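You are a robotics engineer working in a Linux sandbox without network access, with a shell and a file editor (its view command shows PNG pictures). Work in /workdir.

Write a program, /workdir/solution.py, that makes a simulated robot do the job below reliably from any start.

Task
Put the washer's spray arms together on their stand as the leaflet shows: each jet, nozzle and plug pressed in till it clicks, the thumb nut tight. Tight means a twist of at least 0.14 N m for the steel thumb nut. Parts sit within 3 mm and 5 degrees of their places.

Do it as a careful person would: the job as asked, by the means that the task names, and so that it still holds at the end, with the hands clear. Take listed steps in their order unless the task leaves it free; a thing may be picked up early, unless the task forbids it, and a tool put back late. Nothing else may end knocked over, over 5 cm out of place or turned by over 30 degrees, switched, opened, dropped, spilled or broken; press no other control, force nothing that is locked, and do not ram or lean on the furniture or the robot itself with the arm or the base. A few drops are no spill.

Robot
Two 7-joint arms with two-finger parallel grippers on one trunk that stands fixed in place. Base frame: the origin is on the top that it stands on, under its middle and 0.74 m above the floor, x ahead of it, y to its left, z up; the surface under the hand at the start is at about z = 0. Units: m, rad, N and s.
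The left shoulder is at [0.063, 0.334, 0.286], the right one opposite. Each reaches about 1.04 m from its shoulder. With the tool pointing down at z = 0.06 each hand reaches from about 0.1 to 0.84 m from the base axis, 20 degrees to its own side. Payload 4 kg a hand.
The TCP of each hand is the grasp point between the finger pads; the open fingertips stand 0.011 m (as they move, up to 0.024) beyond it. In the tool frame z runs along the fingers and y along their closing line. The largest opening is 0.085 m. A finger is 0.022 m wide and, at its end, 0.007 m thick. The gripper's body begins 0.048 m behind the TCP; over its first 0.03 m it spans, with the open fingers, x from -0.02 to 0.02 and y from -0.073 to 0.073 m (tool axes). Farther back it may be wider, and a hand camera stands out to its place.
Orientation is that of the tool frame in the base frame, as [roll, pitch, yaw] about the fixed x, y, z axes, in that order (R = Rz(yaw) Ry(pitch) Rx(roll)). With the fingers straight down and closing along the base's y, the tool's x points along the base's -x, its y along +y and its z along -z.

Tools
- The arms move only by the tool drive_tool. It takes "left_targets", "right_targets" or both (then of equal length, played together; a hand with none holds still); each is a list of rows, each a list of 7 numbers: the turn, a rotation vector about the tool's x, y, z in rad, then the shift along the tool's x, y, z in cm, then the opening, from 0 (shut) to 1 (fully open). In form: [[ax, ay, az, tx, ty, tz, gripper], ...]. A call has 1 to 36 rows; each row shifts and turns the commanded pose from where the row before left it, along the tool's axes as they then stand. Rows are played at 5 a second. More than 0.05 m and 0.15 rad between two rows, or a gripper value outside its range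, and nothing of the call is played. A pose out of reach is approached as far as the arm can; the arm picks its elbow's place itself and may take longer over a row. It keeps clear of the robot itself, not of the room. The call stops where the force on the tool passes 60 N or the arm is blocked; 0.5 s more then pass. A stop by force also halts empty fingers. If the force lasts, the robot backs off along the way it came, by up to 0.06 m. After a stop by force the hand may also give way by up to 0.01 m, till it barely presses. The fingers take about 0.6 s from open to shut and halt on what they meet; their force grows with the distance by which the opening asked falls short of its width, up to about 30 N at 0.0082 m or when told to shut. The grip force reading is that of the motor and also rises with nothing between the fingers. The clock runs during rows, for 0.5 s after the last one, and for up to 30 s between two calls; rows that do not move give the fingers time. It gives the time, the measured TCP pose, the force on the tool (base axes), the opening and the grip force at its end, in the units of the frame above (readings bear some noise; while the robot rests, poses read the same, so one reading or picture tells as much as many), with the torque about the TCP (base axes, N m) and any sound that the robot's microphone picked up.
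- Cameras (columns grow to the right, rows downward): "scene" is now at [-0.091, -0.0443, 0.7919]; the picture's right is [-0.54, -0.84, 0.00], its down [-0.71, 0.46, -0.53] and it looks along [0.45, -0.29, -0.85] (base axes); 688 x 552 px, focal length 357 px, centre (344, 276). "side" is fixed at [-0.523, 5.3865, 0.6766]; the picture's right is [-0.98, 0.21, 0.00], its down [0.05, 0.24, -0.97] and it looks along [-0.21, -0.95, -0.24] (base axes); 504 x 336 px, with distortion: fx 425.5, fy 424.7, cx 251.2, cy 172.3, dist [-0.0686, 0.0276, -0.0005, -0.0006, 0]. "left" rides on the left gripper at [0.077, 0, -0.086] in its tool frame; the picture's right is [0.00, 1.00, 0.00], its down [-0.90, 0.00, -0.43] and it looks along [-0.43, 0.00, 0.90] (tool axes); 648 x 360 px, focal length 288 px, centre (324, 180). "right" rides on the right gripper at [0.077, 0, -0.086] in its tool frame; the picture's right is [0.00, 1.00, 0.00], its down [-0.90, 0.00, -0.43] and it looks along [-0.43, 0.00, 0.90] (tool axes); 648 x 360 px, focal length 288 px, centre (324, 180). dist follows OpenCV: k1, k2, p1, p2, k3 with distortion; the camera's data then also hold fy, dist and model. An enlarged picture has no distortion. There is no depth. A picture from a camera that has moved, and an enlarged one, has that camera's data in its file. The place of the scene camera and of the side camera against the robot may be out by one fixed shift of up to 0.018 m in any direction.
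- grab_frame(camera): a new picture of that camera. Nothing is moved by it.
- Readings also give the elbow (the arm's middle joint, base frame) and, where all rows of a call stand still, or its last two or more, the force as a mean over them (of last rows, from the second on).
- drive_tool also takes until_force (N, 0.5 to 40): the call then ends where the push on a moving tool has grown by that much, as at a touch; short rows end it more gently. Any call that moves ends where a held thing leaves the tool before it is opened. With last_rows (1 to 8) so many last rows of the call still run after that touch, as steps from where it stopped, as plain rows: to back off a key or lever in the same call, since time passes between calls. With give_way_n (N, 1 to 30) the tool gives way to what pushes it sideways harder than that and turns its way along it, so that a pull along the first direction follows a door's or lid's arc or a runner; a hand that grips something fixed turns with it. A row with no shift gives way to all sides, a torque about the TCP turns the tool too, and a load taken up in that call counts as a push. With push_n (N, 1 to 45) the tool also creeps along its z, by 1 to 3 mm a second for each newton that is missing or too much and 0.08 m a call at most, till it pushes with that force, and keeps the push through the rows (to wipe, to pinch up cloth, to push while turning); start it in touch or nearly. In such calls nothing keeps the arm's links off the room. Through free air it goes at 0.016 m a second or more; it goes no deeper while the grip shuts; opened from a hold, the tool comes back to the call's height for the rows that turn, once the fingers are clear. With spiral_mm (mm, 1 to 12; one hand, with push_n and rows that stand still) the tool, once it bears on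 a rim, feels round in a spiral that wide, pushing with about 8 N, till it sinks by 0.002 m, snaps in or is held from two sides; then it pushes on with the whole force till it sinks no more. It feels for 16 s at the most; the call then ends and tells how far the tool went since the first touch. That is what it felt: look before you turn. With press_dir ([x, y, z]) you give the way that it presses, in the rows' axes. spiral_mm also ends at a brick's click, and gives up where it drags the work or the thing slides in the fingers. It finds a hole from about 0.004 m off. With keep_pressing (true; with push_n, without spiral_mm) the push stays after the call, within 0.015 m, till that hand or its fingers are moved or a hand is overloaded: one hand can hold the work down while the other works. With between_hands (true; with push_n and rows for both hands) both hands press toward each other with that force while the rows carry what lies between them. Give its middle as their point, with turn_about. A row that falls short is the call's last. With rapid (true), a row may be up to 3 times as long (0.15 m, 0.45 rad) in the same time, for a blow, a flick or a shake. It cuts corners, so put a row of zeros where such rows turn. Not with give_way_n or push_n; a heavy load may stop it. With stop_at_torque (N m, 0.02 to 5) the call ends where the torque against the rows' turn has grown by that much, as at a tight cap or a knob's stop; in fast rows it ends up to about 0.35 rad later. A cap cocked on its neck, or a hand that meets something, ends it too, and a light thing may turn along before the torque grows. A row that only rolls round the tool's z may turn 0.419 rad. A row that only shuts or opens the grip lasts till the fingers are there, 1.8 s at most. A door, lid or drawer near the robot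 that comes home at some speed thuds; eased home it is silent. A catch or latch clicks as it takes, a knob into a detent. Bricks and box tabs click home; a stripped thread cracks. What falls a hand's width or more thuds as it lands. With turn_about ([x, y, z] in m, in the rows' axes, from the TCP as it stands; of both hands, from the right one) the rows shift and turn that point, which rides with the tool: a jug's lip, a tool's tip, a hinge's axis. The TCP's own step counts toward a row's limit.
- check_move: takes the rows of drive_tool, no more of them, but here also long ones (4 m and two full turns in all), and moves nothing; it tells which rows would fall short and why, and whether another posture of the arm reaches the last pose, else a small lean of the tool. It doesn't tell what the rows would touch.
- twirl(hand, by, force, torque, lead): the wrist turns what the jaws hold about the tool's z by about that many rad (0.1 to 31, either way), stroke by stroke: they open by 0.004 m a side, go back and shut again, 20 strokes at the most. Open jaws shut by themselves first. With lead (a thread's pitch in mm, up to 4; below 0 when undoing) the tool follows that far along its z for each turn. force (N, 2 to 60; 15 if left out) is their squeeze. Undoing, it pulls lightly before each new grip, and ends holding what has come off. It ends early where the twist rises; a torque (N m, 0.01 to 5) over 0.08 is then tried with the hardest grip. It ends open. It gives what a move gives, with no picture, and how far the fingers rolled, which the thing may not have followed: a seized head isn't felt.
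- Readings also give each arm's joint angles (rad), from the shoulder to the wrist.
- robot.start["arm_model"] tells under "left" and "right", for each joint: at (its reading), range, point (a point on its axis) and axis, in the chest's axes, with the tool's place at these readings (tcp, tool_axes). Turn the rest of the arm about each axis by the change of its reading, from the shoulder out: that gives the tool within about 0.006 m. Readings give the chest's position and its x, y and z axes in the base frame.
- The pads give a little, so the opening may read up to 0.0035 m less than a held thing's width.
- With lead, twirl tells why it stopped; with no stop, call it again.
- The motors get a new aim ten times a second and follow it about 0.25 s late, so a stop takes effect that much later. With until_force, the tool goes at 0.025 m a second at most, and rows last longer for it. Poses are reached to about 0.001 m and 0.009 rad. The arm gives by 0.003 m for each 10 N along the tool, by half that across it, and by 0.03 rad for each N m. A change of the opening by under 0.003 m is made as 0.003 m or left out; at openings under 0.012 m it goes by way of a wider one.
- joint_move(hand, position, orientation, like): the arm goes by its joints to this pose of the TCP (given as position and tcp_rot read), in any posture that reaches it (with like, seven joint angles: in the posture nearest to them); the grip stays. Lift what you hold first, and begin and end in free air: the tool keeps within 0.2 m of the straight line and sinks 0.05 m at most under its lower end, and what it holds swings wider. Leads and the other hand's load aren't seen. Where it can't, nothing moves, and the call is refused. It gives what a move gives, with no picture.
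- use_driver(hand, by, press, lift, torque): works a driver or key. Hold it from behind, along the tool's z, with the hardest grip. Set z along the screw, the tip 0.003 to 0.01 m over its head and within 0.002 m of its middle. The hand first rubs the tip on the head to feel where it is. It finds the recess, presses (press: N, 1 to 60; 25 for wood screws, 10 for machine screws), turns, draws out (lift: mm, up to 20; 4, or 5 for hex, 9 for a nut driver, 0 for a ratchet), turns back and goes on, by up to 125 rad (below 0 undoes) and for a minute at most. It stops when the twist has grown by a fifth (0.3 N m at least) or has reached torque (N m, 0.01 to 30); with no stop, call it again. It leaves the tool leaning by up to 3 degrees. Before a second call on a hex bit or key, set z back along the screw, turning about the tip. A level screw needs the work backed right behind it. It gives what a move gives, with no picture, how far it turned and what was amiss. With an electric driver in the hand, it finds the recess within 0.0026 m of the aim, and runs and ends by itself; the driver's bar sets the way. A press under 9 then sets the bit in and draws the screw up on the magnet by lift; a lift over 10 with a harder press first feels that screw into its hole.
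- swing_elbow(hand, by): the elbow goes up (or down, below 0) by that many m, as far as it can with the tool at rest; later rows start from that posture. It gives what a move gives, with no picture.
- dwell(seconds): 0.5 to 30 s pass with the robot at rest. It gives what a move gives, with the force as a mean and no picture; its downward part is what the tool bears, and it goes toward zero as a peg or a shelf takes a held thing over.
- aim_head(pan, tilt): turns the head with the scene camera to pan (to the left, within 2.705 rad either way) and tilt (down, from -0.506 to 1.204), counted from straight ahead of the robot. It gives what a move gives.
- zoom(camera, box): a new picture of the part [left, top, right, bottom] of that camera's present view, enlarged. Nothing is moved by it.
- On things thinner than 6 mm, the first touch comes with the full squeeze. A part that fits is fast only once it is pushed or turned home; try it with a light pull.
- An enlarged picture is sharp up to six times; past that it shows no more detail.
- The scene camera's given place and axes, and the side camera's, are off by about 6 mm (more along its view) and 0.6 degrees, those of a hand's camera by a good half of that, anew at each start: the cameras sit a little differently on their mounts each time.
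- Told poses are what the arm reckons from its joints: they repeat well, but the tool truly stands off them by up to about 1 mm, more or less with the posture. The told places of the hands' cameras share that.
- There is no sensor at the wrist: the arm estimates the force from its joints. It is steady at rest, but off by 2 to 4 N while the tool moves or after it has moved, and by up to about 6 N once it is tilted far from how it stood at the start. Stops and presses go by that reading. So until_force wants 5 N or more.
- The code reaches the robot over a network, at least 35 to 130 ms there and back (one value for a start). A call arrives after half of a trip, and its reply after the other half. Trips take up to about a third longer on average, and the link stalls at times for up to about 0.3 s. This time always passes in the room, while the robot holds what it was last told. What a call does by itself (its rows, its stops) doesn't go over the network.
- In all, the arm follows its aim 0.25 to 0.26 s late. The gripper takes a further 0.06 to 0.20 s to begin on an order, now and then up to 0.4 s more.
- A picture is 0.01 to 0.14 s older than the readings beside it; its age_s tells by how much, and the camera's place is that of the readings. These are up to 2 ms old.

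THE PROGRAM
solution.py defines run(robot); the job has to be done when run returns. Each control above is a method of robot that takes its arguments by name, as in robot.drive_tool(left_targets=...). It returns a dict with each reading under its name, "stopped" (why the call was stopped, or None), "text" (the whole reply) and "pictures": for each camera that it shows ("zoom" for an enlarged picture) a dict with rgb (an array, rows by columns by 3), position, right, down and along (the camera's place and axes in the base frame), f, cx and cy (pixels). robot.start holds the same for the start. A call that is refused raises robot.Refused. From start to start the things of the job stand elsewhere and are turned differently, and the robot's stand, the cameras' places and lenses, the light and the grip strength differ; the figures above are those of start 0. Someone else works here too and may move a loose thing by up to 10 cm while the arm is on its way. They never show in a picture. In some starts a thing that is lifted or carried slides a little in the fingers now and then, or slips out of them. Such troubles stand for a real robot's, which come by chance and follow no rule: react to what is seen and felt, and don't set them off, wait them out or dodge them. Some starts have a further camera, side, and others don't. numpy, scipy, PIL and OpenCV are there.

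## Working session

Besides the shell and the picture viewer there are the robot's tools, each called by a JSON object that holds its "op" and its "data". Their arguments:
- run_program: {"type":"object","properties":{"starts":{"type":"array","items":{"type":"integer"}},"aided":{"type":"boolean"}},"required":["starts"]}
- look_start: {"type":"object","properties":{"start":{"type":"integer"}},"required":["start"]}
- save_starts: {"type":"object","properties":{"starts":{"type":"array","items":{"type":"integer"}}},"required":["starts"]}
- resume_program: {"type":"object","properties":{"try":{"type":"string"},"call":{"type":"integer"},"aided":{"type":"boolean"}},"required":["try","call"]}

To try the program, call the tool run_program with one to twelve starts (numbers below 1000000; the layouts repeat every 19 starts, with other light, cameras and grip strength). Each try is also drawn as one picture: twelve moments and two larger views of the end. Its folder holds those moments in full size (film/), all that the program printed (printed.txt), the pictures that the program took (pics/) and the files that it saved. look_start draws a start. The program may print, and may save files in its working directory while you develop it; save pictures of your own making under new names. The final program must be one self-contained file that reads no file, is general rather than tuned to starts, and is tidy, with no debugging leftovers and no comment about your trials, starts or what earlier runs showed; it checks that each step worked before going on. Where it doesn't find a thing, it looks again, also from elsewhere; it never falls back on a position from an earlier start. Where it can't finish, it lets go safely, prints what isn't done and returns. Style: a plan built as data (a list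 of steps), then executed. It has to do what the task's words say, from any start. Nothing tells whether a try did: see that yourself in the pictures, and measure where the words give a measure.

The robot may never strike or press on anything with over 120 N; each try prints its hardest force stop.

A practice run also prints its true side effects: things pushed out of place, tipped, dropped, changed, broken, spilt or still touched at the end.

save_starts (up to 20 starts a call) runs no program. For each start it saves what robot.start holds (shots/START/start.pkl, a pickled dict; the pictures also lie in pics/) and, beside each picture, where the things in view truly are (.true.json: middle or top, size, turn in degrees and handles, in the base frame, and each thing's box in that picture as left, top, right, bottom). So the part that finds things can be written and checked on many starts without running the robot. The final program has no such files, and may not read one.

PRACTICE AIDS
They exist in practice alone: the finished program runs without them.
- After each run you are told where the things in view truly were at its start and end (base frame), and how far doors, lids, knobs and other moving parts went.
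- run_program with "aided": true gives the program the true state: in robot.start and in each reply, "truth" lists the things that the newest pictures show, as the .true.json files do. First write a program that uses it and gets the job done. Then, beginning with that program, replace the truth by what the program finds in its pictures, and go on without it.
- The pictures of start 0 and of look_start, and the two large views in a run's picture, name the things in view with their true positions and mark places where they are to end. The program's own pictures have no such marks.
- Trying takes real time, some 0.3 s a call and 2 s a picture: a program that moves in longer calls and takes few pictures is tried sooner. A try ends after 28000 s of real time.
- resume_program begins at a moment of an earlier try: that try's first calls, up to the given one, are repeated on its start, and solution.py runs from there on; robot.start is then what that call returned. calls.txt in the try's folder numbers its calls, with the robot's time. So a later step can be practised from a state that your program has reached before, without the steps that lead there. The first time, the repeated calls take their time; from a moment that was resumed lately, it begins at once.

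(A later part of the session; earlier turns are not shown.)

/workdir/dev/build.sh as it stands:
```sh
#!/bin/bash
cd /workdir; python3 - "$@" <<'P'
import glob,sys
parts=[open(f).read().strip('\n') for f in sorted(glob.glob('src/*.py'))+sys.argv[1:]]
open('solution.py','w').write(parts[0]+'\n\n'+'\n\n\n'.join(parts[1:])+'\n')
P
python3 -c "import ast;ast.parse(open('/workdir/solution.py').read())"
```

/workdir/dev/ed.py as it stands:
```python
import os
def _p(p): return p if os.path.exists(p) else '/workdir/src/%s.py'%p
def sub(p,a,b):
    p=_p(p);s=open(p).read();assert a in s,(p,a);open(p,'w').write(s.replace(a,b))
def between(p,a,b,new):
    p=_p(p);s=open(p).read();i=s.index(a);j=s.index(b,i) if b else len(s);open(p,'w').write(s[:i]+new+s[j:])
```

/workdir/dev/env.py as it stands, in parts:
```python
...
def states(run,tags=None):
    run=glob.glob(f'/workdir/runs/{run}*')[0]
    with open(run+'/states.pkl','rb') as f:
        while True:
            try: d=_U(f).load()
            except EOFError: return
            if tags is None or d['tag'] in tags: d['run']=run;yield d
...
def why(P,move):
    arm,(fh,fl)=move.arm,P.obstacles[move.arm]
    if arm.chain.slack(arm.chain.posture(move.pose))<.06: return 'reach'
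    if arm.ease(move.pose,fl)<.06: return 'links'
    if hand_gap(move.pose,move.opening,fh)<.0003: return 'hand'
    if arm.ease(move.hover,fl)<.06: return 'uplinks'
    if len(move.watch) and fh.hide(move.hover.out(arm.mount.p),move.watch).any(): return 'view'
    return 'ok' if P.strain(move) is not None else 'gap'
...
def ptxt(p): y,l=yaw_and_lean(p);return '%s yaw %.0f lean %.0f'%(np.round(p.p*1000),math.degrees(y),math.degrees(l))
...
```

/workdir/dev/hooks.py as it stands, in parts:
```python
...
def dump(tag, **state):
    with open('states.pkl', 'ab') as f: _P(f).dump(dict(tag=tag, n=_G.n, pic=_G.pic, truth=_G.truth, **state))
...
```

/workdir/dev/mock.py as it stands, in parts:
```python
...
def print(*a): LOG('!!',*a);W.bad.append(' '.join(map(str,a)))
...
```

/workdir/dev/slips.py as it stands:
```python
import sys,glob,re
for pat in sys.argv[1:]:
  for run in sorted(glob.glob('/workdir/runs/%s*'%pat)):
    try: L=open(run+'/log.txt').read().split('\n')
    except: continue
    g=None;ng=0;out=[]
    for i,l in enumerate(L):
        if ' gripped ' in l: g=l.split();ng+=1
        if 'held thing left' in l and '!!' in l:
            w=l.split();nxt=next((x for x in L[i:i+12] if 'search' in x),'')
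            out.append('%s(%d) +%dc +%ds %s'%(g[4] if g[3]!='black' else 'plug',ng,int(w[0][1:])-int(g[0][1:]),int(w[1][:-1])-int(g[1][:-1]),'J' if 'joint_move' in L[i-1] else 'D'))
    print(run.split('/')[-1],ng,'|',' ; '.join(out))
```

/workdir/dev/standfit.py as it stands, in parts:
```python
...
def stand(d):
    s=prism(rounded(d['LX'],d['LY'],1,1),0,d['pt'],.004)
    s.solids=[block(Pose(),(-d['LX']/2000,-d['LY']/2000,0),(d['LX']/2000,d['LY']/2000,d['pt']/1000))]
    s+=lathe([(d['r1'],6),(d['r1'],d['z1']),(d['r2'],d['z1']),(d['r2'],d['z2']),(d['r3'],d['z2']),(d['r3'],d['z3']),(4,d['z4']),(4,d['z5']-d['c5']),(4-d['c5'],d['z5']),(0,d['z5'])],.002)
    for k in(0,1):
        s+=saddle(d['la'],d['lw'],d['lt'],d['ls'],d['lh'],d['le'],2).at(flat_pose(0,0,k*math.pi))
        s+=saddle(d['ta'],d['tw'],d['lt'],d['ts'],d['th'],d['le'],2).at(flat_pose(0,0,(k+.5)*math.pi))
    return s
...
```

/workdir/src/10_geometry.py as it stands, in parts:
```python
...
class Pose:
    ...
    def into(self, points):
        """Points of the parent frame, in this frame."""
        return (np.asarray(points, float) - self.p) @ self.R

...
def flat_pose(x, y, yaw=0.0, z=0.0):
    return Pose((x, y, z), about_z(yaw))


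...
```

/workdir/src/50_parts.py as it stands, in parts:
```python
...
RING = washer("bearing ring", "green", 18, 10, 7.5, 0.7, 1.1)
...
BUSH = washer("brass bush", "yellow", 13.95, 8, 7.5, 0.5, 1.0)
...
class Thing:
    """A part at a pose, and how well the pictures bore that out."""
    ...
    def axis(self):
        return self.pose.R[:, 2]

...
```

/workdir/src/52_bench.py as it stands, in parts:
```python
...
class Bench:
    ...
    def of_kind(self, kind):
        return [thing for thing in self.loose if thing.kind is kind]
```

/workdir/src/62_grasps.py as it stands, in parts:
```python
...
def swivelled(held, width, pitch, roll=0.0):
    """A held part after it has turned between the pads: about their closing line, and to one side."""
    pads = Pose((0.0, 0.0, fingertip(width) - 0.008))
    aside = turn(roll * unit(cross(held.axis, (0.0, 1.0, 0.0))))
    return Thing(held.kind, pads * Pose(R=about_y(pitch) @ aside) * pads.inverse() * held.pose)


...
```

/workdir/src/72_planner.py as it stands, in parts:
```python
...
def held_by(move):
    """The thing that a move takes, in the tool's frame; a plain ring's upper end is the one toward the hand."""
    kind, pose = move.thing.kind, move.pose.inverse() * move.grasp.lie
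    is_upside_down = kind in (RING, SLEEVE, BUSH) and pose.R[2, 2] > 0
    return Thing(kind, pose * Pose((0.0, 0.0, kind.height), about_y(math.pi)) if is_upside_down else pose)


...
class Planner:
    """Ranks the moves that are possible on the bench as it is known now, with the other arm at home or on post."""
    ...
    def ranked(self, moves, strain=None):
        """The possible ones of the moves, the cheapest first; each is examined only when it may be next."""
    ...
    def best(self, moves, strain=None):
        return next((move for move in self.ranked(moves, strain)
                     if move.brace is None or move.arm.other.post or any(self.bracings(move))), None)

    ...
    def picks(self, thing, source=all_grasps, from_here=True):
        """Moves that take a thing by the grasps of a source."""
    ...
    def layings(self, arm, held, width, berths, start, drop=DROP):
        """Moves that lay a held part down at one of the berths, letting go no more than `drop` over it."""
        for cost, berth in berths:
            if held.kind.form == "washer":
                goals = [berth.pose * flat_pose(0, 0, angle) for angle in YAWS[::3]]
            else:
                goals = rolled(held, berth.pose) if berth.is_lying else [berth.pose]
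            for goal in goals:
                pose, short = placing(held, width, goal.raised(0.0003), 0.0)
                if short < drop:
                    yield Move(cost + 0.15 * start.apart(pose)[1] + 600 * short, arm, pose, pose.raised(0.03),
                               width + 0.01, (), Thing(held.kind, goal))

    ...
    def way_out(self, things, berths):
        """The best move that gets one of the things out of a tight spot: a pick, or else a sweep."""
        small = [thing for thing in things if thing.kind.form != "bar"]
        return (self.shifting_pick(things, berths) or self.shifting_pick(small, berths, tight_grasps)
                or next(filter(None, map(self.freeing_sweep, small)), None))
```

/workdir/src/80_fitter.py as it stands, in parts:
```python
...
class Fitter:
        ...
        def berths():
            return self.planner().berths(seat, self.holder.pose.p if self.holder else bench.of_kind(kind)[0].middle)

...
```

```bash
cd /workdir; cat > /tmp/c.py <<'E'
exec(open('dev/env.py').read())
D=[d for d in states('049_start1025',('step','survey')) if d['n']>1360]
f=[d for d in D if d['tag']=='step'][0]['fitter']
for d in D:
    if d['tag']=='survey' and d['bench'].of_kind(BUSH) and d['n']>1388:
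        b=d['bench'];print(d['n'],[(np.round(b.stand.into(t.middle)*1000),np.round(b.stand.R.T@t.axis,2),round(t.merit,2),t.is_askew,round(t.foot*1000,1)) for t in b.of_kind(BUSH)],[(x['centre'],x['tilt']) for x in d['truth'] if 'bush' in x['name']][:1])
        last=d
        if d['n']>1400: break
b=last['bench']
for a in f.arms: a.bench=b
P=Planner(b,f.arms,[]);t=b.of_kind(BUSH)[0]
for src in (all_grasps,tight_grasps):
    print(Counter(why(P,m) for m in P.picks(t,src)))
seat=Thing(BUSH,b.stand*flat_pose(0,0,0,0.096))
B=P.berths(seat,t.middle);print(len(B))
for m in itertools.islice(P.ranked(P.picks(t)),12):
    L=list(P.layings(m.arm,held_by(m),m.grasp.width,B,m.pose));print(m.arm.side,ptxt(m.pose),round(m.grasp.width*1000),np.round(held_by(m).axis,2),len(L),Counter(why(P,l) for l in L[:200]))
pickle.dump((last['n'],),open('/tmp/n.pkl','wb'))
E
python3 /tmp/c.py
```

```text
1393 [(array([64., 44., 18.]), array([-0.53,  0.85,  0.02]), np.float64(0.63), True, np.float64(4.3))] [([0.439, -0.006, 0.02], 90)]
1396 [(array([64., 44., 17.]), array([-0.53,  0.85,  0.02]), np.float64(0.61), True, np.float64(3.2))] [([0.439, -0.006, 0.02], 90)]
1396 [(array([64., 44., 17.]), array([-0.53,  0.85,  0.02]), np.float64(0.61), True, np.float64(3.2))] [([0.439, -0.006, 0.02], 90)]
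1401 [(array([64., 44., 17.]), array([-0.53,  0.85,  0.02]), np.float64(0.61), True, np.float64(3.2))] [([0.439, -0.006, 0.02], 90)]
Counter({'hand': 494, 'reach': 192, 'ok': 14, 'links': 12, 'view': 4, 'gap': 2, 'uplinks': 2})
Counter({'hand': 5304, 'reach': 1588, 'ok': 565, 'links': 256, 'view': 38, 'uplinks': 19, 'gap': 6})
26
right [438.  -2.  39.] yaw -58 lean 15 28 [-0.96 -0.   -0.29] 208 Counter({'links': 92, 'reach': 88, 'hand': 20})
left [439.  -5.  37.] yaw 100 lean 0 28 [ 1.   -0.   -0.02] 208 Counter({'reach': 140, 'links': 55, 'hand': 5})
right [439.  -5.  37.] yaw 100 lean 0 28 [ 1.   -0.   -0.02] 208 Counter({'reach': 139, 'links': 59, 'hand': 2})
right [438.  -2.  39.] yaw 122 lean -15 28 [ 0.96  0.   -0.29] 208 Counter({'reach': 133, 'links': 56, 'hand': 11})
right [438.  -2.  39.] yaw -69 lean 15 28 [-0.96  0.   -0.29] 208 Counter({'links': 92, 'reach': 88, 'hand': 20})
right [438.  -2.  39.] yaw 111 lean -15 28 [ 0.96 -0.   -0.29] 208 Counter({'reach': 134, 'links': 55, 'hand': 11})
left [439.  -5.  37.] yaw 100 lean 0 28 [ 1.   -0.   -0.02] 208 Counter({'reach': 140, 'links': 55, 'hand': 5})
right [439.  -5.  37.] yaw 100 lean 0 28 [ 1.   -0.   -0.02] 208 Counter({'reach': 139, 'links': 59, 'hand': 2})
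left [448.   0.  38.] yaw -148 lean 46 8 [ 0.01  1.   -0.01] 208 Counter({'reach': 107, 'links': 88, 'hand': 5})
left [448.   0.  38.] yaw -148 lean 46 8 [ 0.01  1.   -0.01] 208 Counter({'reach': 107, 'links': 88, 'hand': 5})
right [439.  -2.  39.] yaw -80 lean 15 28 [-0.96  0.   -0.29] 208 Counter({'links': 92, 'reach': 88, 'hand': 20})
right [439.  -2.  39.] yaw 100 lean -15 28 [ 0.96 -0.   -0.29] 208 Counter({'reach': 134, 'links': 55, 'hand': 11})
```

```bash
cd /workdir; python3 - <<'E'
exec(open('dev/ed.py').read())
sub('72_planner','''        """Moves that lay a held part down at one of the berths, letting go no more than `drop` over it."""
''','''        """Moves that lay a held part down at one of the berths, letting go no more than `drop` over it.
        A thin ring that is held on edge is let go half tipped over, to fall flat by itself."""
        if held.kind in (RING, BUSH) and abs(held.axis[0]) > 0.9:
            held = swivelled(held, width, math.copysign(0.8, held.axis[0]))
''')
E
cat >> /tmp/c.py <<'E'
m=P.way_out([t],B);print(m and ptxt(m.pose))
l=P.best(P.layings(m.arm,held_by(m),m.grasp.width,B,m.pose));print(ptxt(l.pose),(l.pose*held_by(m).pose).R[:,2],Thing(BUSH,l.pose*held_by(m).pose).foot)
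E
python3 /tmp/c.py | tail -3; python3 dev/slips.py 043 | cut -c1-200 | head -40
```

```text
right [439.  -2.  39.] yaw 100 lean -15 28 [ 0.96 -0.   -0.29] 208 Counter({'reach': 80, 'ok': 73, 'hand': 29, 'links': 16, 'gap': 1, 'uplinks': 1})
[438.  -2.  39.] yaw -58 lean 15
[435. 141.  27.] yaw -45 lean -28 [-0.507  0.507  0.697] -0.0035057588080070704
043_start19 28 | 
043_start20 0 | 
043_start21 13 | plug(13) +2c +7s J
043_start22 29 | jet(5) +2c +5s J
043_start23 30 | 
043_start24 28 | 
043_start25 24 | 
043_start26 27 | 
043_start27 1 | 
043_start28 28 | jet(5) +2c +12s J ; jet(9) +1c +2s J ; jet(12) +3c +12s J
043_start29 21 | 
043_start30 25 | 
```

```bash
cd /workdir; dev/build.sh dev/hooks.py dev/stop.py; cat dev/stop.py; python3 -c "import solution"
```

```text
STOP_AT = None
```

{"op": "run_program", "data": {"starts": [31,32,33,34,35,36,37,38,39,40,41,42]}}

```text
start 31: the program ran to its end; ended at 1767 s after 1099 calls; force stops 0; side effects: none; picture: runs/050_start31/film.png
truly, at the start (base frame, m): bearing ring middle [0.487, 0.357, 0.005], turned -132.0 degrees; wide wash arm middle [0.244, 0.168, 0.012], turned -3.0 degrees; spacer sleeve middle [0.373, -0.295, 0.011], turned -155.0 degrees; narrow rinse arm middle [0.17, -0.573, 0.008], turned -74.0 degrees; brass bush middle [0.487, -0.483, 0.004], turned 64.0 degrees; steel thumb nut middle [0.152, -0.383, 0.008], turned -169.0 degrees; red rinse nozzle middle [0.306, -0.334, 0.007], turned -115.0 degrees; red rinse nozzle middle [0.345, -0.407, 0.007], turned -61.0 degrees; red rinse nozzle middle [0.363, -0.213, 0.013], turned 130.0 degrees; blue wash jet middle [0.457, 0.22, 0.009], turned 57.0 degrees; blue wash jet middle [0.419, 0.288, 0.009], turned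 91.0 degrees; blue wash jet middle [0.417, 0.095, 0.009], turned -67.0 degrees; blue wash jet middle [0.102, -0.055, 0.009], turned -22.0 degrees; orange wash jet middle [0.284, 0.367, 0.009], turned -83.0 degrees; orange wash jet middle [0.366, -0.112, 0.015], turned 87.0 degrees; black end plug middle [0.191, 0.002, 0.009], turned 144.0 degrees
truly, at the end (base frame, m): bearing ring middle [0.324, -0.1, 0.029], turned -13.0 degrees; wide wash arm middle [0.324, -0.1, 0.046], turned -90.0 degrees; spacer sleeve middle [0.324, -0.1, 0.069], turned -155.0 degrees; narrow rinse arm middle [0.323, -0.099, 0.088], turned -90.0 degrees; brass bush middle [0.324, -0.1, 0.1], turned 63.0 degrees; steel thumb nut middle [0.324, -0.1, 0.112], turned -167.0 degrees; red rinse nozzle middle [0.429, -0.1, 0.099], turned 41.0 degrees; red rinse nozzle middle [0.217, -0.099, 0.099], turned -5.0 degrees; red rinse nozzle middle [0.265, -0.099, 0.099], turned -104.0 degrees; red rinse nozzle middle [0.381, -0.099, 0.099], turned -101.0 degrees; blue wash jet middle [0.324, -0.155, 0.055], turned 15.0 degrees; blue wash jet middle [0.324, -0.045, 0.055], turned 59.0 degrees; blue wash jet middle [0.324, -0.011, 0.055], turned -1.0 degrees; blue wash jet middle [0.324, -0.19, 0.055], turned 105.0 degrees; orange wash jet middle [0.324, -0.222, 0.054], turned -79.0 degrees; orange wash jet middle [0.324, 0.021, 0.055], turned 15.0 degrees
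#24 counts [1, 1, 1, 1, 1, 1, 2, 2, 4, 4] 2
#465 fit the orange jet: the orange jet does not go in
#1099 The spray arms are put together.

start 32: the program ran to its end; ended at 2335 s after 1367 calls; force stops 0; side effects: none; picture: runs/050_start32/film.png
truly, at the start (base frame, m): bearing ring middle [0.54, 0.056, 0.005], turned 102.0 degrees; wide wash arm middle [0.262, -0.023, 0.012], turned 176.0 degrees; spacer sleeve middle [0.413, -0.659, 0.011], turned -74.0 degrees; narrow rinse arm middle [0.425, -0.517, 0.008], turned -89.0 degrees; brass bush middle [0.354, -0.43, 0.004], turned -122.0 degrees; steel thumb nut middle [0.163, -0.383, 0.008], turned -49.0 degrees; red rinse nozzle middle [0.199, -0.67, 0.007], turned -54.0 degrees; red rinse nozzle middle [0.195, -0.292, 0.007], turned 162.0 degrees; red rinse nozzle middle [0.256, -0.341, 0.007], turned -175.0 degrees; blue wash jet middle [0.222, -0.107, 0.009], turned -38.0 degrees; blue wash jet middle [0.499, 0.232, 0.009], turned 127.0 degrees; blue wash jet middle [0.249, 0.216, 0.009], turned -73.0 degrees; blue wash jet middle [0.173, -0.229, 0.009], turned 119.0 degrees; orange wash jet middle [0.169, 0.135, 0.009], turned 40.0 degrees; orange wash jet middle [0.516, -0.105, 0.009], turned 102.0 degrees; black end plug middle [0.54, -0.005, 0.009], turned -157.0 degrees
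truly, at the end (base frame, m): bearing ring middle [0.375, -0.25, 0.029], turned -137.0 degrees; wide wash arm middle [0.374, -0.25, 0.046], turned -90.0 degrees; spacer sleeve middle [0.374, -0.25, 0.069], turned -74.0 degrees; narrow rinse arm middle [0.373, -0.25, 0.088], turned -90.0 degrees; brass bush middle [0.374, -0.25, 0.1], turned -166.0 degrees; steel thumb nut middle [0.374, -0.25, 0.112], turned -102.0 degrees; red rinse nozzle middle [0.267, -0.249, 0.099], turned -133.0 degrees; red rinse nozzle middle [0.315, -0.249, 0.099], turned 84.0 degrees; red rinse nozzle middle [0.479, -0.25, 0.099], turned 87.0 degrees; red rinse nozzle middle [0.431, -0.25, 0.099], turned -64.0 degrees; blue wash jet middle [0.374, -0.34, 0.055], turned -45.0 degrees; blue wash jet middle [0.375, -0.195, 0.055], turned 121.0 degrees; blue wash jet middle [0.374, -0.305, 0.055], turned -163.0 degrees; blue wash jet middle [0.375, -0.16, 0.055], turned 115.0 degrees; orange wash jet middle [0.374, -0.372, 0.055], turned 106.0 degrees; orange wash jet middle [0.375, -0.128, 0.055], turned 75.0 degrees
#27 counts [1, 1, 1, 1, 1, 1, 2, 2, 4, 4] 2
#679 fit the black end plug: the black end plug has keeled over
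#736 fit the black end plug: the black end plug has keeled over
#795 fit the black end plug: the black end plug has keeled over
#1134 fit the red nozzle: the right arm was stopped: stopped (right hand): the held thing left the tool; the commanded pose is now the measured one
#1135 the red nozzle has slipped from the fingers
#1157 fit the red nozzle: the fingers did not close on the red nozzle
#1184 fit the red nozzle: the fingers did not close on the red nozzle
#1365 The spray arms are put together.

start 33: the program ran to its end; ended at 2068 s after 1200 calls; force stops 0; side effects: none; picture: runs/050_start33/film.png
truly, at the start (base frame, m): bearing ring middle [0.486, 0.083, 0.005], turned -167.0 degrees; wide wash arm middle [0.4, -0.105, 0.012], turned 0.0 degrees; spacer sleeve middle [0.365, -0.877, 0.011], turned 169.0 degrees; narrow rinse arm middle [0.486, -0.631, 0.008], turned -94.0 degrees; brass bush middle [0.431, -0.747, 0.004], turned -26.0 degrees; steel thumb nut middle [0.222, -0.612, 0.008], turned -101.0 degrees; red rinse nozzle middle [0.359, -0.392, 0.013], turned -91.0 degrees; red rinse nozzle middle [0.147, -0.672, 0.007], turned -7.0 degrees; red rinse nozzle middle [0.436, -0.725, 0.007], turned 69.0 degrees; red rinse nozzle middle [0.599, -0.74, 0.007], turned 11.0 degrees; blue wash jet middle [0.174, 0.049, 0.009], turned 145.0 degrees; blue wash jet middle [0.229, -0.292, 0.009], turned 87.0 degrees; blue wash jet middle [0.148, 0.116, 0.009], turned -150.0 degrees; blue wash jet middle [0.061, -0.064, 0.009], turned 90.0 degrees; orange wash jet middle [0.397, -0.156, 0.009], turned -74.0 degrees; orange wash jet middle [0.347, 0.101, 0.009], turned -39.0 degrees
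truly, at the end (base frame, m): bearing ring middle [0.374, -0.35, 0.029], turned -180.0 degrees; wide wash arm middle [0.374, -0.349, 0.046], turned -90.0 degrees; spacer sleeve middle [0.374, -0.349, 0.069], turned 169.0 degrees; narrow rinse arm middle [0.373, -0.349, 0.088], turned -90.0 degrees; brass bush middle [0.374, -0.35, 0.1], turned -26.0 degrees; steel thumb nut middle [0.374, -0.35, 0.112], turned -101.0 degrees; red rinse nozzle middle [0.431, -0.349, 0.099], turned 129.0 degrees; red rinse nozzle middle [0.315, -0.349, 0.099], turned 32.0 degrees; red rinse nozzle middle [0.479, -0.349, 0.099], turned -153.0 degrees; red rinse nozzle middle [0.267, -0.349, 0.099], turned 43.0 degrees; blue wash jet middle [0.374, -0.259, 0.054], turned -95.0 degrees; blue wash jet middle [0.373, -0.404, 0.055], turned 23.0 degrees; blue wash jet middle [0.374, -0.294, 0.055], turned 90.0 degrees; blue wash jet middle [0.373, -0.439, 0.055], turned 131.0 degrees; orange wash jet middle [0.374, -0.227, 0.055], turned -77.0 degrees; orange wash jet middle [0.373, -0.471, 0.055], turned -27.0 degrees
#57 counts [1, 1, 1, 1, 1, 1, 2, 2, 4, 4] 2
#85 fit the bearing ring: the right arm was stopped: stopped (right hand): the held thing left the tool; the commanded pose is now the measured one
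#86 the bearing ring has slipped from the fingers
#201 fit the blue jet: the right arm was stopped: stopped in row 2 (right hand): the held thing left the tool; the commanded pose is now the measured one
#202 the blue jet has slipped from the fingers
#568 fit the black end plug: the left arm was stopped: stopped (left hand): the held thing left the tool; the commanded pose is now the measured one
#569 the black end plug has slipped from the fingers
#807 fit the red nozzle: the right arm was stopped: stopped (right hand): the held thing left the tool; the commanded pose is now the measured one
#808 the red nozzle has slipped from the fingers
#854 fit the red nozzle: the red nozzle does not show in its place
#1197 The spray arms are put together.

start 34: the program ran to its end; ended at 1656 s after 1016 calls; force stops 0; side effects: none; picture: runs/050_start34/film.png
truly, at the start (base frame, m): bearing ring middle [0.598, 0.273, 0.005], turned -51.0 degrees; wide wash arm middle [0.277, 0.205, 0.012], turned 5.0 degrees; spacer sleeve middle [0.544, -0.303, 0.011], turned 86.0 degrees; narrow rinse arm middle [0.361, -0.3, 0.008], turned -93.0 degrees; brass bush middle [0.167, -0.313, 0.004], turned 34.0 degrees; steel thumb nut middle [0.248, -0.505, 0.008], turned -79.0 degrees; red rinse nozzle middle [0.408, -0.459, 0.007], turned -78.0 degrees; red rinse nozzle middle [0.154, -0.131, 0.007], turned -56.0 degrees; red rinse nozzle middle [0.242, -0.211, 0.007], turned -25.0 degrees; red rinse nozzle middle [0.54, -0.18, 0.007], turned -156.0 degrees; blue wash jet middle [0.501, 0.28, 0.009], turned -165.0 degrees; blue wash jet middle [0.424, 0.038, 0.015], turned 24.0 degrees; blue wash jet middle [0.339, -0.004, 0.015], turned 8.0 degrees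; blue wash jet middle [0.527, -0.022, 0.009], turned 175.0 degrees; orange wash jet middle [0.142, 0.29, 0.009], turned 178.0 degrees; orange wash jet middle [0.487, 0.212, 0.009], turned -34.0 degrees
truly, at the end (base frame, m): bearing ring middle [0.374, -0.05, 0.029], turned -36.0 degrees; wide wash arm middle [0.374, -0.05, 0.046], turned -90.0 degrees; spacer sleeve middle [0.374, -0.05, 0.069], turned 86.0 degrees; narrow rinse arm middle [0.373, -0.049, 0.088], turned -90.0 degrees; brass bush middle [0.375, -0.05, 0.1], turned 35.0 degrees; steel thumb nut middle [0.374, -0.05, 0.112], turned -126.0 degrees; red rinse nozzle middle [0.431, -0.05, 0.099], turned -103.0 degrees; red rinse nozzle middle [0.479, -0.05, 0.099], turned 109.0 degrees; red rinse nozzle middle [0.315, -0.049, 0.099], turned -92.0 degrees; red rinse nozzle middle [0.267, -0.05, 0.099], turned 140.0 degrees; blue wash jet middle [0.375, 0.04, 0.055], turned 110.0 degrees; blue wash jet middle [0.374, -0.105, 0.055], turned 36.0 degrees; blue wash jet middle [0.374, 0.005, 0.055], turned 61.0 degrees; blue wash jet middle [0.373, -0.14, 0.055], turned 71.0 degrees; orange wash jet middle [0.375, 0.072, 0.055], turned 166.0 degrees; orange wash jet middle [0.373, -0.172, 0.055], turned -30.0 degrees
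#30 counts [1, 1, 1, 1, 1, 1, 2, 2, 4, 4] 2
#1016 The spray arms are put together.

start 35: the program ran to its end; ended at 1511 s after 986 calls; force stops 0; side effects: none; picture: runs/050_start35/film.png
truly, at the start (base frame, m): bearing ring middle [0.109, 0.235, 0.005], turned -45.0 degrees; wide wash arm middle [0.172, -0.111, 0.012], turned 83.0 degrees; spacer sleeve middle [0.542, -0.199, 0.011], turned -29.0 degrees; narrow rinse arm middle [0.269, -0.374, 0.008], turned -115.0 degrees; brass bush middle [0.379, -0.524, 0.004], turned 14.0 degrees; steel thumb nut middle [0.593, -0.486, 0.008], turned -99.0 degrees; red rinse nozzle middle [0.436, -0.348, 0.007], turned 110.0 degrees; red rinse nozzle middle [0.423, -0.284, 0.013], turned 12.0 degrees; red rinse nozzle middle [0.549, -0.282, 0.007], turned -1.0 degrees; red rinse nozzle middle [0.481, -0.393, 0.007], turned -113.0 degrees; blue wash jet middle [0.416, 0.323, 0.009], turned -68.0 degrees; blue wash jet middle [0.147, 0.093, 0.009], turned 125.0 degrees; blue wash jet middle [0.671, 0.124, 0.009], turned 68.0 degrees; blue wash jet middle [0.521, -0.04, 0.009], turned 134.0 degrees; orange wash jet middle [0.336, -0.227, 0.015], turned -12.0 degrees; orange wash jet middle [0.431, 0.125, 0.009], turned 105.0 degrees
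truly, at the end (base frame, m): wide wash arm middle [0.375, -0.15, 0.046], turned 90.0 degrees; spacer sleeve middle [0.374, -0.15, 0.069], turned -29.0 degrees; narrow rinse arm middle [0.373, -0.149, 0.088], turned -90.0 degrees; brass bush middle [0.374, -0.15, 0.1], turned 29.0 degrees; steel thumb nut middle [0.374, -0.15, 0.112], turned -98.0 degrees; red rinse nozzle middle [0.267, -0.15, 0.099], turned 103.0 degrees; red rinse nozzle middle [0.479, -0.149, 0.099], turned 85.0 degrees; red rinse nozzle middle [0.315, -0.149, 0.099], turned 12.0 degrees; red rinse nozzle middle [0.431, -0.149, 0.099], turned -88.0 degrees; blue wash jet middle [0.375, -0.205, 0.055], turned -93.0 degrees; blue wash jet middle [0.375, -0.24, 0.055], turned -127.0 degrees; blue wash jet middle [0.374, -0.06, 0.055], turned 71.0 degrees; blue wash jet middle [0.374, -0.095, 0.055], turned 116.0 degrees; orange wash jet middle [0.375, -0.272, 0.055], turned 68.0 degrees; orange wash jet middle [0.374, -0.028, 0.055], turned 75.0 degrees; black end plug middle [0.375, -0.304, 0.054], turned -14.0 degrees
#33 counts [1, 1, 1, 1, 1, 1, 2, 2, 4, 4] 2
#986 The spray arms are put together.

start 36: the program ran to its end; ended at 1814 s after 1095 calls; force stops 0; side effects: none; picture: runs/050_start36/film.png
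truly, at the start (base frame, m): bearing ring middle [0.539, -0.006, 0.005], turned 50.0 degrees; wide wash arm middle [0.298, -0.118, 0.012], turned 4.0 degrees; spacer sleeve middle [0.53, -0.843, 0.011], turned -71.0 degrees; narrow rinse arm middle [0.173, -0.493, 0.008], turned 78.0 degrees; brass bush middle [0.393, -0.551, 0.004], turned -49.0 degrees; steel thumb nut middle [0.479, -0.567, 0.008], turned -18.0 degrees; red rinse nozzle middle [0.412, -0.516, 0.007], turned -15.0 degrees; red rinse nozzle middle [0.376, -0.664, 0.007], turned -88.0 degrees; red rinse nozzle middle [0.624, -0.727, 0.007], turned 42.0 degrees; red rinse nozzle middle [0.086, -0.635, 0.007], turned 59.0 degrees; blue wash jet middle [0.493, -0.189, 0.009], turned 170.0 degrees; blue wash jet middle [0.412, -0.268, 0.015], turned -60.0 degrees; blue wash jet middle [0.33, -0.222, 0.015], turned 109.0 degrees; blue wash jet middle [0.533, -0.072, 0.009], turned 176.0 degrees; orange wash jet middle [0.062, -0.055, 0.009], turned 8.0 degrees; orange wash jet middle [0.383, -0.195, 0.008], turned 44.0 degrees
truly, at the end (base frame, m): bearing ring middle [0.374, -0.35, 0.029], turned 49.0 degrees; wide wash arm middle [0.375, -0.349, 0.046], turned -90.0 degrees; spacer sleeve middle [0.374, -0.35, 0.069], turned -116.0 degrees; narrow rinse arm middle [0.373, -0.349, 0.088], turned 90.0 degrees; brass bush middle [0.374, -0.35, 0.1], turned -47.0 degrees; steel thumb nut middle [0.374, -0.35, 0.112], turned -18.0 degrees; red rinse nozzle middle [0.431, -0.349, 0.099], turned 63.0 degrees; red rinse nozzle middle [0.479, -0.349, 0.099], turned -87.0 degrees; red rinse nozzle middle [0.267, -0.349, 0.099], turned -161.0 degrees; red rinse nozzle middle [0.315, -0.349, 0.099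], turned 59.0 degrees; blue wash jet middle [0.374, -0.439, 0.055], turned 104.0 degrees; blue wash jet middle [0.375, -0.294, 0.055], turned 132.0 degrees; blue wash jet middle [0.374, -0.404, 0.055], turned -121.0 degrees; blue wash jet middle [0.375, -0.259, 0.055], turned 113.0 degrees; orange wash jet middle [0.374, -0.471, 0.055], turned -123.0 degrees; orange wash jet middle [0.375, -0.227, 0.054], turned 169.0 degrees
#25 counts [1, 1, 1, 1, 1, 1, 2, 2, 4, 4] 2
#739 fit the red nozzle: the fingers did not close on the red nozzle
#1035 fit the brass bush: the fingers did not close on the brass bush
#1093 The spray arms are put together.

start 37: the program ran to its end; ended at 1969 s after 1111 calls; force stops 0; side effects: none; picture: runs/050_start37/film.png
truly, at the start (base frame, m): bearing ring middle [0.422, 0.197, 0.005], turned -114.0 degrees; wide wash arm middle [0.198, 0.197, 0.012], turned 8.0 degrees; spacer sleeve middle [0.174, -0.299, 0.011], turned -64.0 degrees; narrow rinse arm middle [0.224, -0.234, 0.008], turned -87.0 degrees; brass bush middle [0.542, -0.06, 0.004], turned -174.0 degrees; steel thumb nut middle [0.142, -0.086, 0.008], turned -83.0 degrees; red rinse nozzle middle [0.645, -0.428, 0.007], turned -145.0 degrees; red rinse nozzle middle [0.278, -0.285, 0.007], turned 84.0 degrees; red rinse nozzle middle [0.526, -0.218, 0.007], turned -139.0 degrees; red rinse nozzle middle [0.426, -0.535, 0.007], turned -23.0 degrees; blue wash jet middle [0.362, -0.096, 0.015], turned 95.0 degrees; blue wash jet middle [0.487, 0.116, 0.009], turned 38.0 degrees; blue wash jet middle [0.337, 0.449, 0.009], turned -12.0 degrees; blue wash jet middle [0.182, 0.416, 0.009], turned -6.0 degrees; orange wash jet middle [0.549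, 0.115, 0.009], turned -114.0 degrees; orange wash jet middle [0.479, 0.211, 0.009], turned 37.0 degrees
truly, at the end (base frame, m): bearing ring middle [0.374, -0.049, 0.029], turned -129.0 degrees; wide wash arm middle [0.374, -0.05, 0.046], turned 90.0 degrees; spacer sleeve middle [0.374, -0.05, 0.069], turned -64.0 degrees; narrow rinse arm middle [0.373, -0.05, 0.088], turned -90.0 degrees; brass bush middle [0.373, -0.05, 0.1], turned -175.0 degrees; steel thumb nut middle [0.374, -0.05, 0.112], turned -83.0 degrees; red rinse nozzle middle [0.315, -0.051, 0.099], turned -71.0 degrees; red rinse nozzle middle [0.431, -0.05, 0.099], turned 104.0 degrees; red rinse nozzle middle [0.267, -0.051, 0.099], turned 139.0 degrees; red rinse nozzle middle [0.479, -0.05, 0.099], turned 43.0 degrees; blue wash jet middle [0.374, 0.005, 0.055], turned 45.0 degrees; blue wash jet middle [0.374, -0.14, 0.055], turned -20.0 degrees; blue wash jet middle [0.374, -0.105, 0.055], turned -15.0 degrees; blue wash jet middle [0.373, 0.04, 0.055], turned 151.0 degrees; orange wash jet middle [0.374, -0.172, 0.055], turned 34.0 degrees; orange wash jet middle [0.373, 0.072, 0.055], turned 78.0 degrees
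#23 counts [1, 1, 1, 1, 1, 1, 2, 2, 4, 4] 2
#180 fit the blue jet: the left arm was stopped: stopped (left hand): the held thing left the tool; the commanded pose is now the measured one
#181 the blue jet has slipped from the fingers
#550 fit the black end plug: the right arm was stopped: stopped (right hand): the held thing left the tool; the commanded pose is now the measured one
#551 the black end plug has slipped from the fingers
#1110 The spray arms are put together.

start 38: the program ran to its end; ended at 2903 s after 1603 calls; force stops 0; side effects: none; picture: runs/050_start38/film.png
truly, at the start (base frame, m): bearing ring middle [0.367, 0.009, 0.005], turned -168.0 degrees; wide wash arm middle [0.34, -0.239, 0.012], turned 12.0 degrees; spacer sleeve middle [0.504, -0.488, 0.011], turned 62.0 degrees; narrow rinse arm middle [0.13, -0.498, 0.008], turned 141.0 degrees; brass bush middle [0.397, -0.88, 0.004], turned -20.0 degrees; steel thumb nut middle [0.605, -0.815, 0.008], turned 159.0 degrees; red rinse nozzle middle [0.3, -0.622, 0.007], turned -102.0 degrees; red rinse nozzle middle [0.419, -0.417, 0.013], turned 101.0 degrees; red rinse nozzle middle [0.364, -0.627, 0.007], turned -66.0 degrees; blue wash jet middle [0.469, -0.112, 0.009], turned -151.0 degrees; blue wash jet middle [0.355, -0.381, 0.015], turned -18.0 degrees; blue wash jet middle [0.511, 0.023, 0.009], turned -102.0 degrees; blue wash jet middle [0.517, -0.112, 0.009], turned -55.0 degrees; orange wash jet middle [0.158, -0.127, 0.009], turned -36.0 degrees; orange wash jet middle [0.202, -0.346, 0.009], turned 114.0 degrees; black end plug middle [0.575, -0.102, 0.009], turned 74.0 degrees
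truly, at the end (base frame, m): bearing ring middle [0.374, -0.45, 0.029], turned 178.0 degrees; wide wash arm middle [0.374, -0.45, 0.046], turned -90.0 degrees; spacer sleeve middle [0.374, -0.45, 0.069], turned 63.0 degrees; steel thumb nut middle [0.605, -0.815, 0.008], turned 159.0 degrees; red rinse nozzle middle [0.479, -0.449, 0.099], turned -118.0 degrees; blue wash jet middle [0.375, -0.36, 0.054], turned 61.0 degrees; blue wash jet middle [0.374, -0.395, 0.056], turned 16.0 degrees; blue wash jet middle [0.374, -0.54, 0.055], turned -121.0 degrees; blue wash jet middle [0.374, -0.505, 0.055], turned -59.0 degrees; black end plug middle [0.375, -0.295, 0.055], turned 62.0 degrees; black end plug middle [0.374, -0.604, 0.054], turned -92.0 degrees; scrap tray middle [0.274, 0.305, 0.013], turned -90.0 degrees; jet board middle [0.329, -0.08, 0.007], turned -90.0 degrees; spray face middle [0.249, 0.43, 0.005], turned -90.0 degrees; furred strainer middle [0.409, 0.43, 0.009], turned -90.0 degrees
#28 counts [1, 1, 1, 2, 1, 1, 2, 2, 4, 4] 2
#38 keep the spacer sleeve within reach: there is no way to take the spacer sleeve
#38 keep the spacer sleeve within reach: there is no way to take the spacer sleeve
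#38 keep the spacer sleeve within reach: there is no way to take the spacer sleeve
#38 keep the spacer sleeve within reach: there is no way to take the spacer sleeve
#706 fit the red nozzle: the red nozzle could not be lined up
#724 fit the red nozzle: the fingers did not close on the red nozzle
#736 fit the red nozzle: the fingers did not close on the red nozzle
#772 fit the red nozzle: the fingers did not close on the red nozzle
#807 fit the red nozzle: the fingers did not close on the red nozzle
#818 fit the red nozzle: the fingers did not close on the red nozzle
#905 fit the red nozzle: the fingers did not close on the red nozzle
#937 fit the red nozzle: the fingers did not close on the red nozzle
#1042 fit the red nozzle: the fingers did not close on the red nozzle
#1076 fit the red nozzle: the fingers did not close on the red nozzle
#1088 fit the red nozzle: the right arm was stopped: stopped (right hand): the held thing left the tool; the commanded pose is now the measured one
#1089 the red nozzle has slipped from the fingers
#1217 fit the red nozzle: the fingers did not close on the red nozzle
#1237 fit the red nozzle: the fingers did not close on the red nozzle
#1274 fit the red nozzle: the fingers did not close on the red nozzle
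#1294 fit the red nozzle: the fingers did not close on the red nozzle
#1373 fit the brass bush: the right arm was stopped: stopped (right hand): the held thing left the tool; the commanded pose is now the measured one
#1374 the brass bush has slipped from the fingers
#1384 fit the brass bush: there is no way to take the brass bush
#1427 fit the brass bush: there is no way to take the brass bush
#1471 fit the brass bush: there is no way to take the brass bush
#1546 fit the brass bush: there is no way to take the brass bush
#1601 fit the brass bush: there is no way to take the brass bush

start 39: the program ran to its end; ended at 2014 s after 1145 calls; force stops 0; side effects: none; picture: runs/050_start39/film.png
truly, at the start (base frame, m): bearing ring middle [0.514, 0.225, 0.005], turned 58.0 degrees; wide wash arm middle [0.293, 0.109, 0.012], turned -3.0 degrees; spacer sleeve middle [0.539, -0.237, 0.011], turned 83.0 degrees; narrow rinse arm middle [0.462, -0.437, 0.008], turned 42.0 degrees; steel thumb nut middle [0.516, -0.295, 0.008], turned -108.0 degrees; red rinse nozzle middle [0.583, -0.608, 0.007], turned -20.0 degrees; red rinse nozzle middle [0.205, -0.358, 0.007], turned 136.0 degrees; blue wash jet middle [0.434, 0.002, 0.008], turned 77.0 degrees; blue wash jet middle [0.437, -0.166, 0.014], turned -134.0 degrees; blue wash jet middle [0.082, 0.065, 0.009], turned -110.0 degrees; blue wash jet middle [0.187, 0.262, 0.009], turned -7.0 degrees; orange wash jet middle [0.035, 0.138, 0.009], turned 47.0 degrees; orange wash jet middle [0.525, -0.046, 0.009], turned 154.0 degrees; black end plug middle [0.332, -0.135, 0.015], turned 13.0 degrees; black end plug middle [0.445, 0.043, 0.009], turned 153.0 degrees; leaflet middle [0.687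, -0.182, 0.133], turned -90.0 degrees
truly, at the end (base frame, m): bearing ring middle [0.374, -0.151, 0.029], turned -15.0 degrees; wide wash arm middle [0.374, -0.149, 0.046], turned 90.0 degrees; spacer sleeve middle [0.374, -0.15, 0.069], turned 68.0 degrees; narrow rinse arm middle [0.373, -0.15, 0.088], turned 90.0 degrees; brass bush middle [0.374, -0.15, 0.1], turned -177.0 degrees; steel thumb nut middle [0.374, -0.15, 0.112], turned -108.0 degrees; red rinse nozzle middle [0.267, -0.149, 0.099], turned 49.0 degrees; red rinse nozzle middle [0.431, -0.15, 0.099], turned -120.0 degrees; red rinse nozzle middle [0.479, -0.15, 0.099], turned -124.0 degrees; red rinse nozzle middle [0.315, -0.149, 0.099], turned 33.0 degrees; blue wash jet middle [0.374, -0.094, 0.055], turned 56.0 degrees; blue wash jet middle [0.374, -0.059, 0.055], turned 116.0 degrees; blue wash jet middle [0.374, -0.239, 0.055], turned 168.0 degrees; blue wash jet middle [0.374, -0.204, 0.055], turned 13.0 degrees; orange wash jet middle [0.374, -0.271, 0.055], turned 86.0 degrees; orange wash jet middle [0.374, -0.027, 0.054], turned -34.0 degrees
#57 counts [1, 1, 1, 1, 1, 1, 2, 2, 4, 4] 2
#214 fit the blue jet: the right arm was stopped: stopped (right hand): the held thing left the tool; the commanded pose is now the measured one
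#215 the blue jet has slipped from the fingers
#790 fit the red nozzle: the right arm was stopped: stopped (right hand): the held thing left the tool; the commanded pose is now the measured one
#791 the red nozzle has slipped from the fingers
#1144 The spray arms are put together.

start 40: the program ran to its end; ended at 1756 s after 1038 calls; force stops 0; side effects: none; picture: runs/050_start40/film.png
truly, at the start (base frame, m): bearing ring middle [0.506, -0.012, 0.005], turned 155.0 degrees; wide wash arm middle [0.393, 0.13, 0.012], turned -1.0 degrees; spacer sleeve middle [0.163, -0.274, 0.011], turned 7.0 degrees; narrow rinse arm middle [0.42, -0.366, 0.008], turned -91.0 degrees; brass bush middle [0.393, -0.509, 0.004], turned -68.0 degrees; steel thumb nut middle [0.466, -0.431, 0.008], turned 85.0 degrees; red rinse nozzle middle [0.301, -0.322, 0.007], turned -54.0 degrees; red rinse nozzle middle [0.265, -0.386, 0.007], turned 178.0 degrees; red rinse nozzle middle [0.527, -0.459, 0.007], turned -21.0 degrees; red rinse nozzle middle [0.137, -0.217, 0.007], turned 174.0 degrees; blue wash jet middle [0.145, 0.043, 0.009], turned 172.0 degrees; blue wash jet middle [0.211, -0.034, 0.009], turned -143.0 degrees; blue wash jet middle [0.324, 0.357, 0.009], turned 90.0 degrees; blue wash jet middle [0.359, -0.068, 0.015], turned -147.0 degrees; orange wash jet middle [0.188, 0.167, 0.009], turned -143.0 degrees; orange wash jet middle [0.439, 0.025, 0.009], turned 11.0 degrees
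truly, at the end (base frame, m): bearing ring middle [0.374, -0.15, 0.029], turned 110.0 degrees; wide wash arm middle [0.374, -0.15, 0.046], turned -90.0 degrees; spacer sleeve middle [0.374, -0.15, 0.069], turned 7.0 degrees; narrow rinse arm middle [0.373, -0.149, 0.088], turned -90.0 degrees; brass bush middle [0.374, -0.15, 0.1], turned -70.0 degrees; steel thumb nut middle [0.374, -0.15, 0.112], turned 78.0 degrees; red rinse nozzle middle [0.315, -0.149, 0.099], turned 13.0 degrees; red rinse nozzle middle [0.267, -0.149, 0.099], turned 78.0 degrees; red rinse nozzle middle [0.479, -0.15, 0.099], turned 46.0 degrees; red rinse nozzle middle [0.431, -0.149, 0.099], turned 169.0 degrees; blue wash jet middle [0.375, -0.24, 0.055], turned -54.0 degrees; blue wash jet middle [0.374, -0.205, 0.055], turned -151.0 degrees; blue wash jet middle [0.374, -0.06, 0.055], turned 90.0 degrees; blue wash jet middle [0.374, -0.095, 0.055], turned 45.0 degrees; orange wash jet middle [0.374, -0.028, 0.055], turned 147.0 degrees; orange wash jet middle [0.375, -0.272, 0.054], turned -64.0 degrees
#26 counts [1, 1, 1, 1, 1, 1, 2, 2, 4, 4] 2
#233 fit the blue jet: the left arm was stopped: stopped (left hand): the held thing left the tool; the commanded pose is now the measured one
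#234 the blue jet has slipped from the fingers
#1038 The spray arms are put together.

start 41: the program ran to its end; ended at 1798 s after 1073 calls; force stops 0; side effects: none; picture: runs/050_start41/film.png
truly, at the start (base frame, m): bearing ring middle [0.37, -0.055, 0.005], turned -73.0 degrees; wide wash arm middle [0.361, 0.01, 0.012], turned -1.0 degrees; narrow rinse arm middle [0.204, -0.457, 0.008], turned 84.0 degrees; brass bush middle [0.421, -0.487, 0.004], turned -92.0 degrees; steel thumb nut middle [0.437, -0.732, 0.008], turned 26.0 degrees; red rinse nozzle middle [0.374, -0.512, 0.007], turned 90.0 degrees; red rinse nozzle middle [0.514, -0.517, 0.007], turned 0.0 degrees; red rinse nozzle middle [0.525, -0.629, 0.007], turned -129.0 degrees; red rinse nozzle middle [0.377, -0.607, 0.007], turned 8.0 degrees; blue wash jet middle [0.461, -0.099, 0.013], turned 91.0 degrees; blue wash jet middle [0.482, 0.121, 0.009], turned 108.0 degrees; blue wash jet middle [0.11, 0.167, 0.009], turned 44.0 degrees; blue wash jet middle [0.27, -0.184, 0.015], turned 90.0 degrees; orange wash jet middle [0.214, -0.195, 0.009], turned -112.0 degrees; orange wash jet middle [0.103, -0.18, 0.009], turned 154.0 degrees; black end plug middle [0.615, 0.015, 0.009], turned -24.0 degrees
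truly, at the end (base frame, m): wide wash arm middle [0.374, -0.249, 0.046], turned 90.0 degrees; spacer sleeve middle [0.374, -0.249, 0.069], turned 59.0 degrees; narrow rinse arm middle [0.373, -0.249, 0.088], turned 90.0 degrees; brass bush middle [0.375, -0.25, 0.1], turned -90.0 degrees; steel thumb nut middle [0.374, -0.25, 0.112], turned 27.0 degrees; red rinse nozzle middle [0.267, -0.249, 0.099], turned -86.0 degrees; red rinse nozzle middle [0.315, -0.249, 0.099], turned 93.0 degrees; red rinse nozzle middle [0.431, -0.249, 0.099], turned -79.0 degrees; red rinse nozzle middle [0.479, -0.249, 0.099], turned 93.0 degrees; blue wash jet middle [0.375, -0.159, 0.055], turned 110.0 degrees; blue wash jet middle [0.375, -0.194, 0.055], turned 105.0 degrees; blue wash jet middle [0.374, -0.304, 0.055], turned 33.0 degrees; blue wash jet middle [0.374, -0.339, 0.055], turned 105.0 degrees; orange wash jet middle [0.374, -0.371, 0.055], turned 62.0 degrees; orange wash jet middle [0.375, -0.127, 0.054], turned -180.0 degrees; black end plug middle [0.374, -0.403, 0.054], turned -31.0 degrees
#28 counts [1, 1, 1, 1, 1, 1, 2, 2, 4, 4] 2
#655 fit the rinse arm: the fingers did not close on the rinse arm
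#695 fit the red nozzle: the right arm was stopped: stopped (right hand): the held thing left the tool; the commanded pose is now the measured one
#696 the red nozzle has slipped from the fingers
#1014 fit the brass bush: the fingers did not close on the brass bush
#1073 The spray arms are put together.

start 42: the program ran to its end; ended at 2485 s after 1227 calls; force stops 0; side effects: none; picture: runs/050_start42/film.png
truly, at the start (base frame, m): bearing ring middle [0.566, 0.299, 0.005], turned -34.0 degrees; wide wash arm middle [0.17, 0.15, 0.012], turned 173.0 degrees; spacer sleeve middle [0.323, -0.238, 0.011], turned -90.0 degrees; narrow rinse arm middle [0.286, -0.294, 0.008], turned -94.0 degrees; brass bush middle [0.409, -0.36, 0.004], turned 130.0 degrees; steel thumb nut middle [0.292, -0.441, 0.008], turned -17.0 degrees; red rinse nozzle middle [0.109, -0.216, 0.007], turned 45.0 degrees; red rinse nozzle middle [0.241, -0.229, 0.007], turned -128.0 degrees; blue wash jet middle [0.138, -0.019, 0.009], turned -3.0 degrees; blue wash jet middle [0.424, 0.246, 0.009], turned -11.0 degrees; blue wash jet middle [0.124, 0.221, 0.009], turned -39.0 degrees; orange wash jet middle [0.318, -0.02, 0.015], turned -21.0 degrees; orange wash jet middle [0.355, 0.331, 0.009], turned 11.0 degrees; black end plug middle [0.229, 0.435, 0.009], turned -33.0 degrees; black end plug middle [0.356, 0.409, 0.009], turned -57.0 degrees; leaflet middle [0.543, -0.002, 0.133], turned -97.0 degrees
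truly, at the end (base frame, m): bearing ring middle [0.274, -0.05, 0.029], turned -94.0 degrees; wide wash arm middle [0.274, -0.05, 0.046], turned -90.0 degrees; narrow rinse arm middle [0.274, -0.05, 0.088], turned -90.0 degrees; brass bush middle [0.409, -0.36, 0.004], turned 130.0 degrees; steel thumb nut middle [0.292, -0.441, 0.008], turned -17.0 degrees; red rinse nozzle middle [0.38, -0.049, 0.099], turned -10.0 degrees; red rinse nozzle middle [0.094, -0.284, 0.007], turned -4.0 degrees; red rinse nozzle middle [0.332, -0.05, 0.099], turned 27.0 degrees; red rinse nozzle middle [0.216, -0.051, 0.099], turned -65.0 degrees; blue wash jet middle [0.274, 0.04, 0.055], turned 67.0 degrees; blue wash jet middle [0.274, 0.005, 0.055], turned 13.0 degrees; orange wash jet middle [0.274, 0.072, 0.055], turned 87.0 degrees; orange wash jet middle [0.274, -0.172, 0.055], turned 53.0 degrees; black end plug middle [0.274, 0.104, 0.054], turned 26.0 degrees; nozzle board middle [0.189, -0.405, 0.007], turned -90.0 degrees; scrap tray middle [0.174, 0.705, 0.013], turned -90.0 degrees
#31 counts [1, 1, 1, 1, 1, 1, 2, 2, 4, 4] 2
#85 keep the red nozzle within reach: the left arm was stopped: stopped (left hand): the held thing left the tool; the commanded pose is now the measured one
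#86 the red nozzle has slipped from the fingers
#793 fit the red nozzle: the left arm was stopped: stopped (left hand): the held thing left the tool; the commanded pose is now the measured one
#794 the red nozzle has slipped from the fingers
#896 fit the red nozzle: the left arm was stopped: stopped (left hand): the held thing left the tool; the commanded pose is now the measured one
#897 the red nozzle has slipped from the fingers
#1005 fit the red nozzle: there is no way to take the red nozzle
#1050 fit the red nozzle: there is no way to take the red nozzle
#1099 fit the red nozzle: there is no way to take the red nozzle
#1170 fit the red nozzle: there is no way to take the red nozzle
#1227 fit the red nozzle: there is no way to take the red nozzle
```

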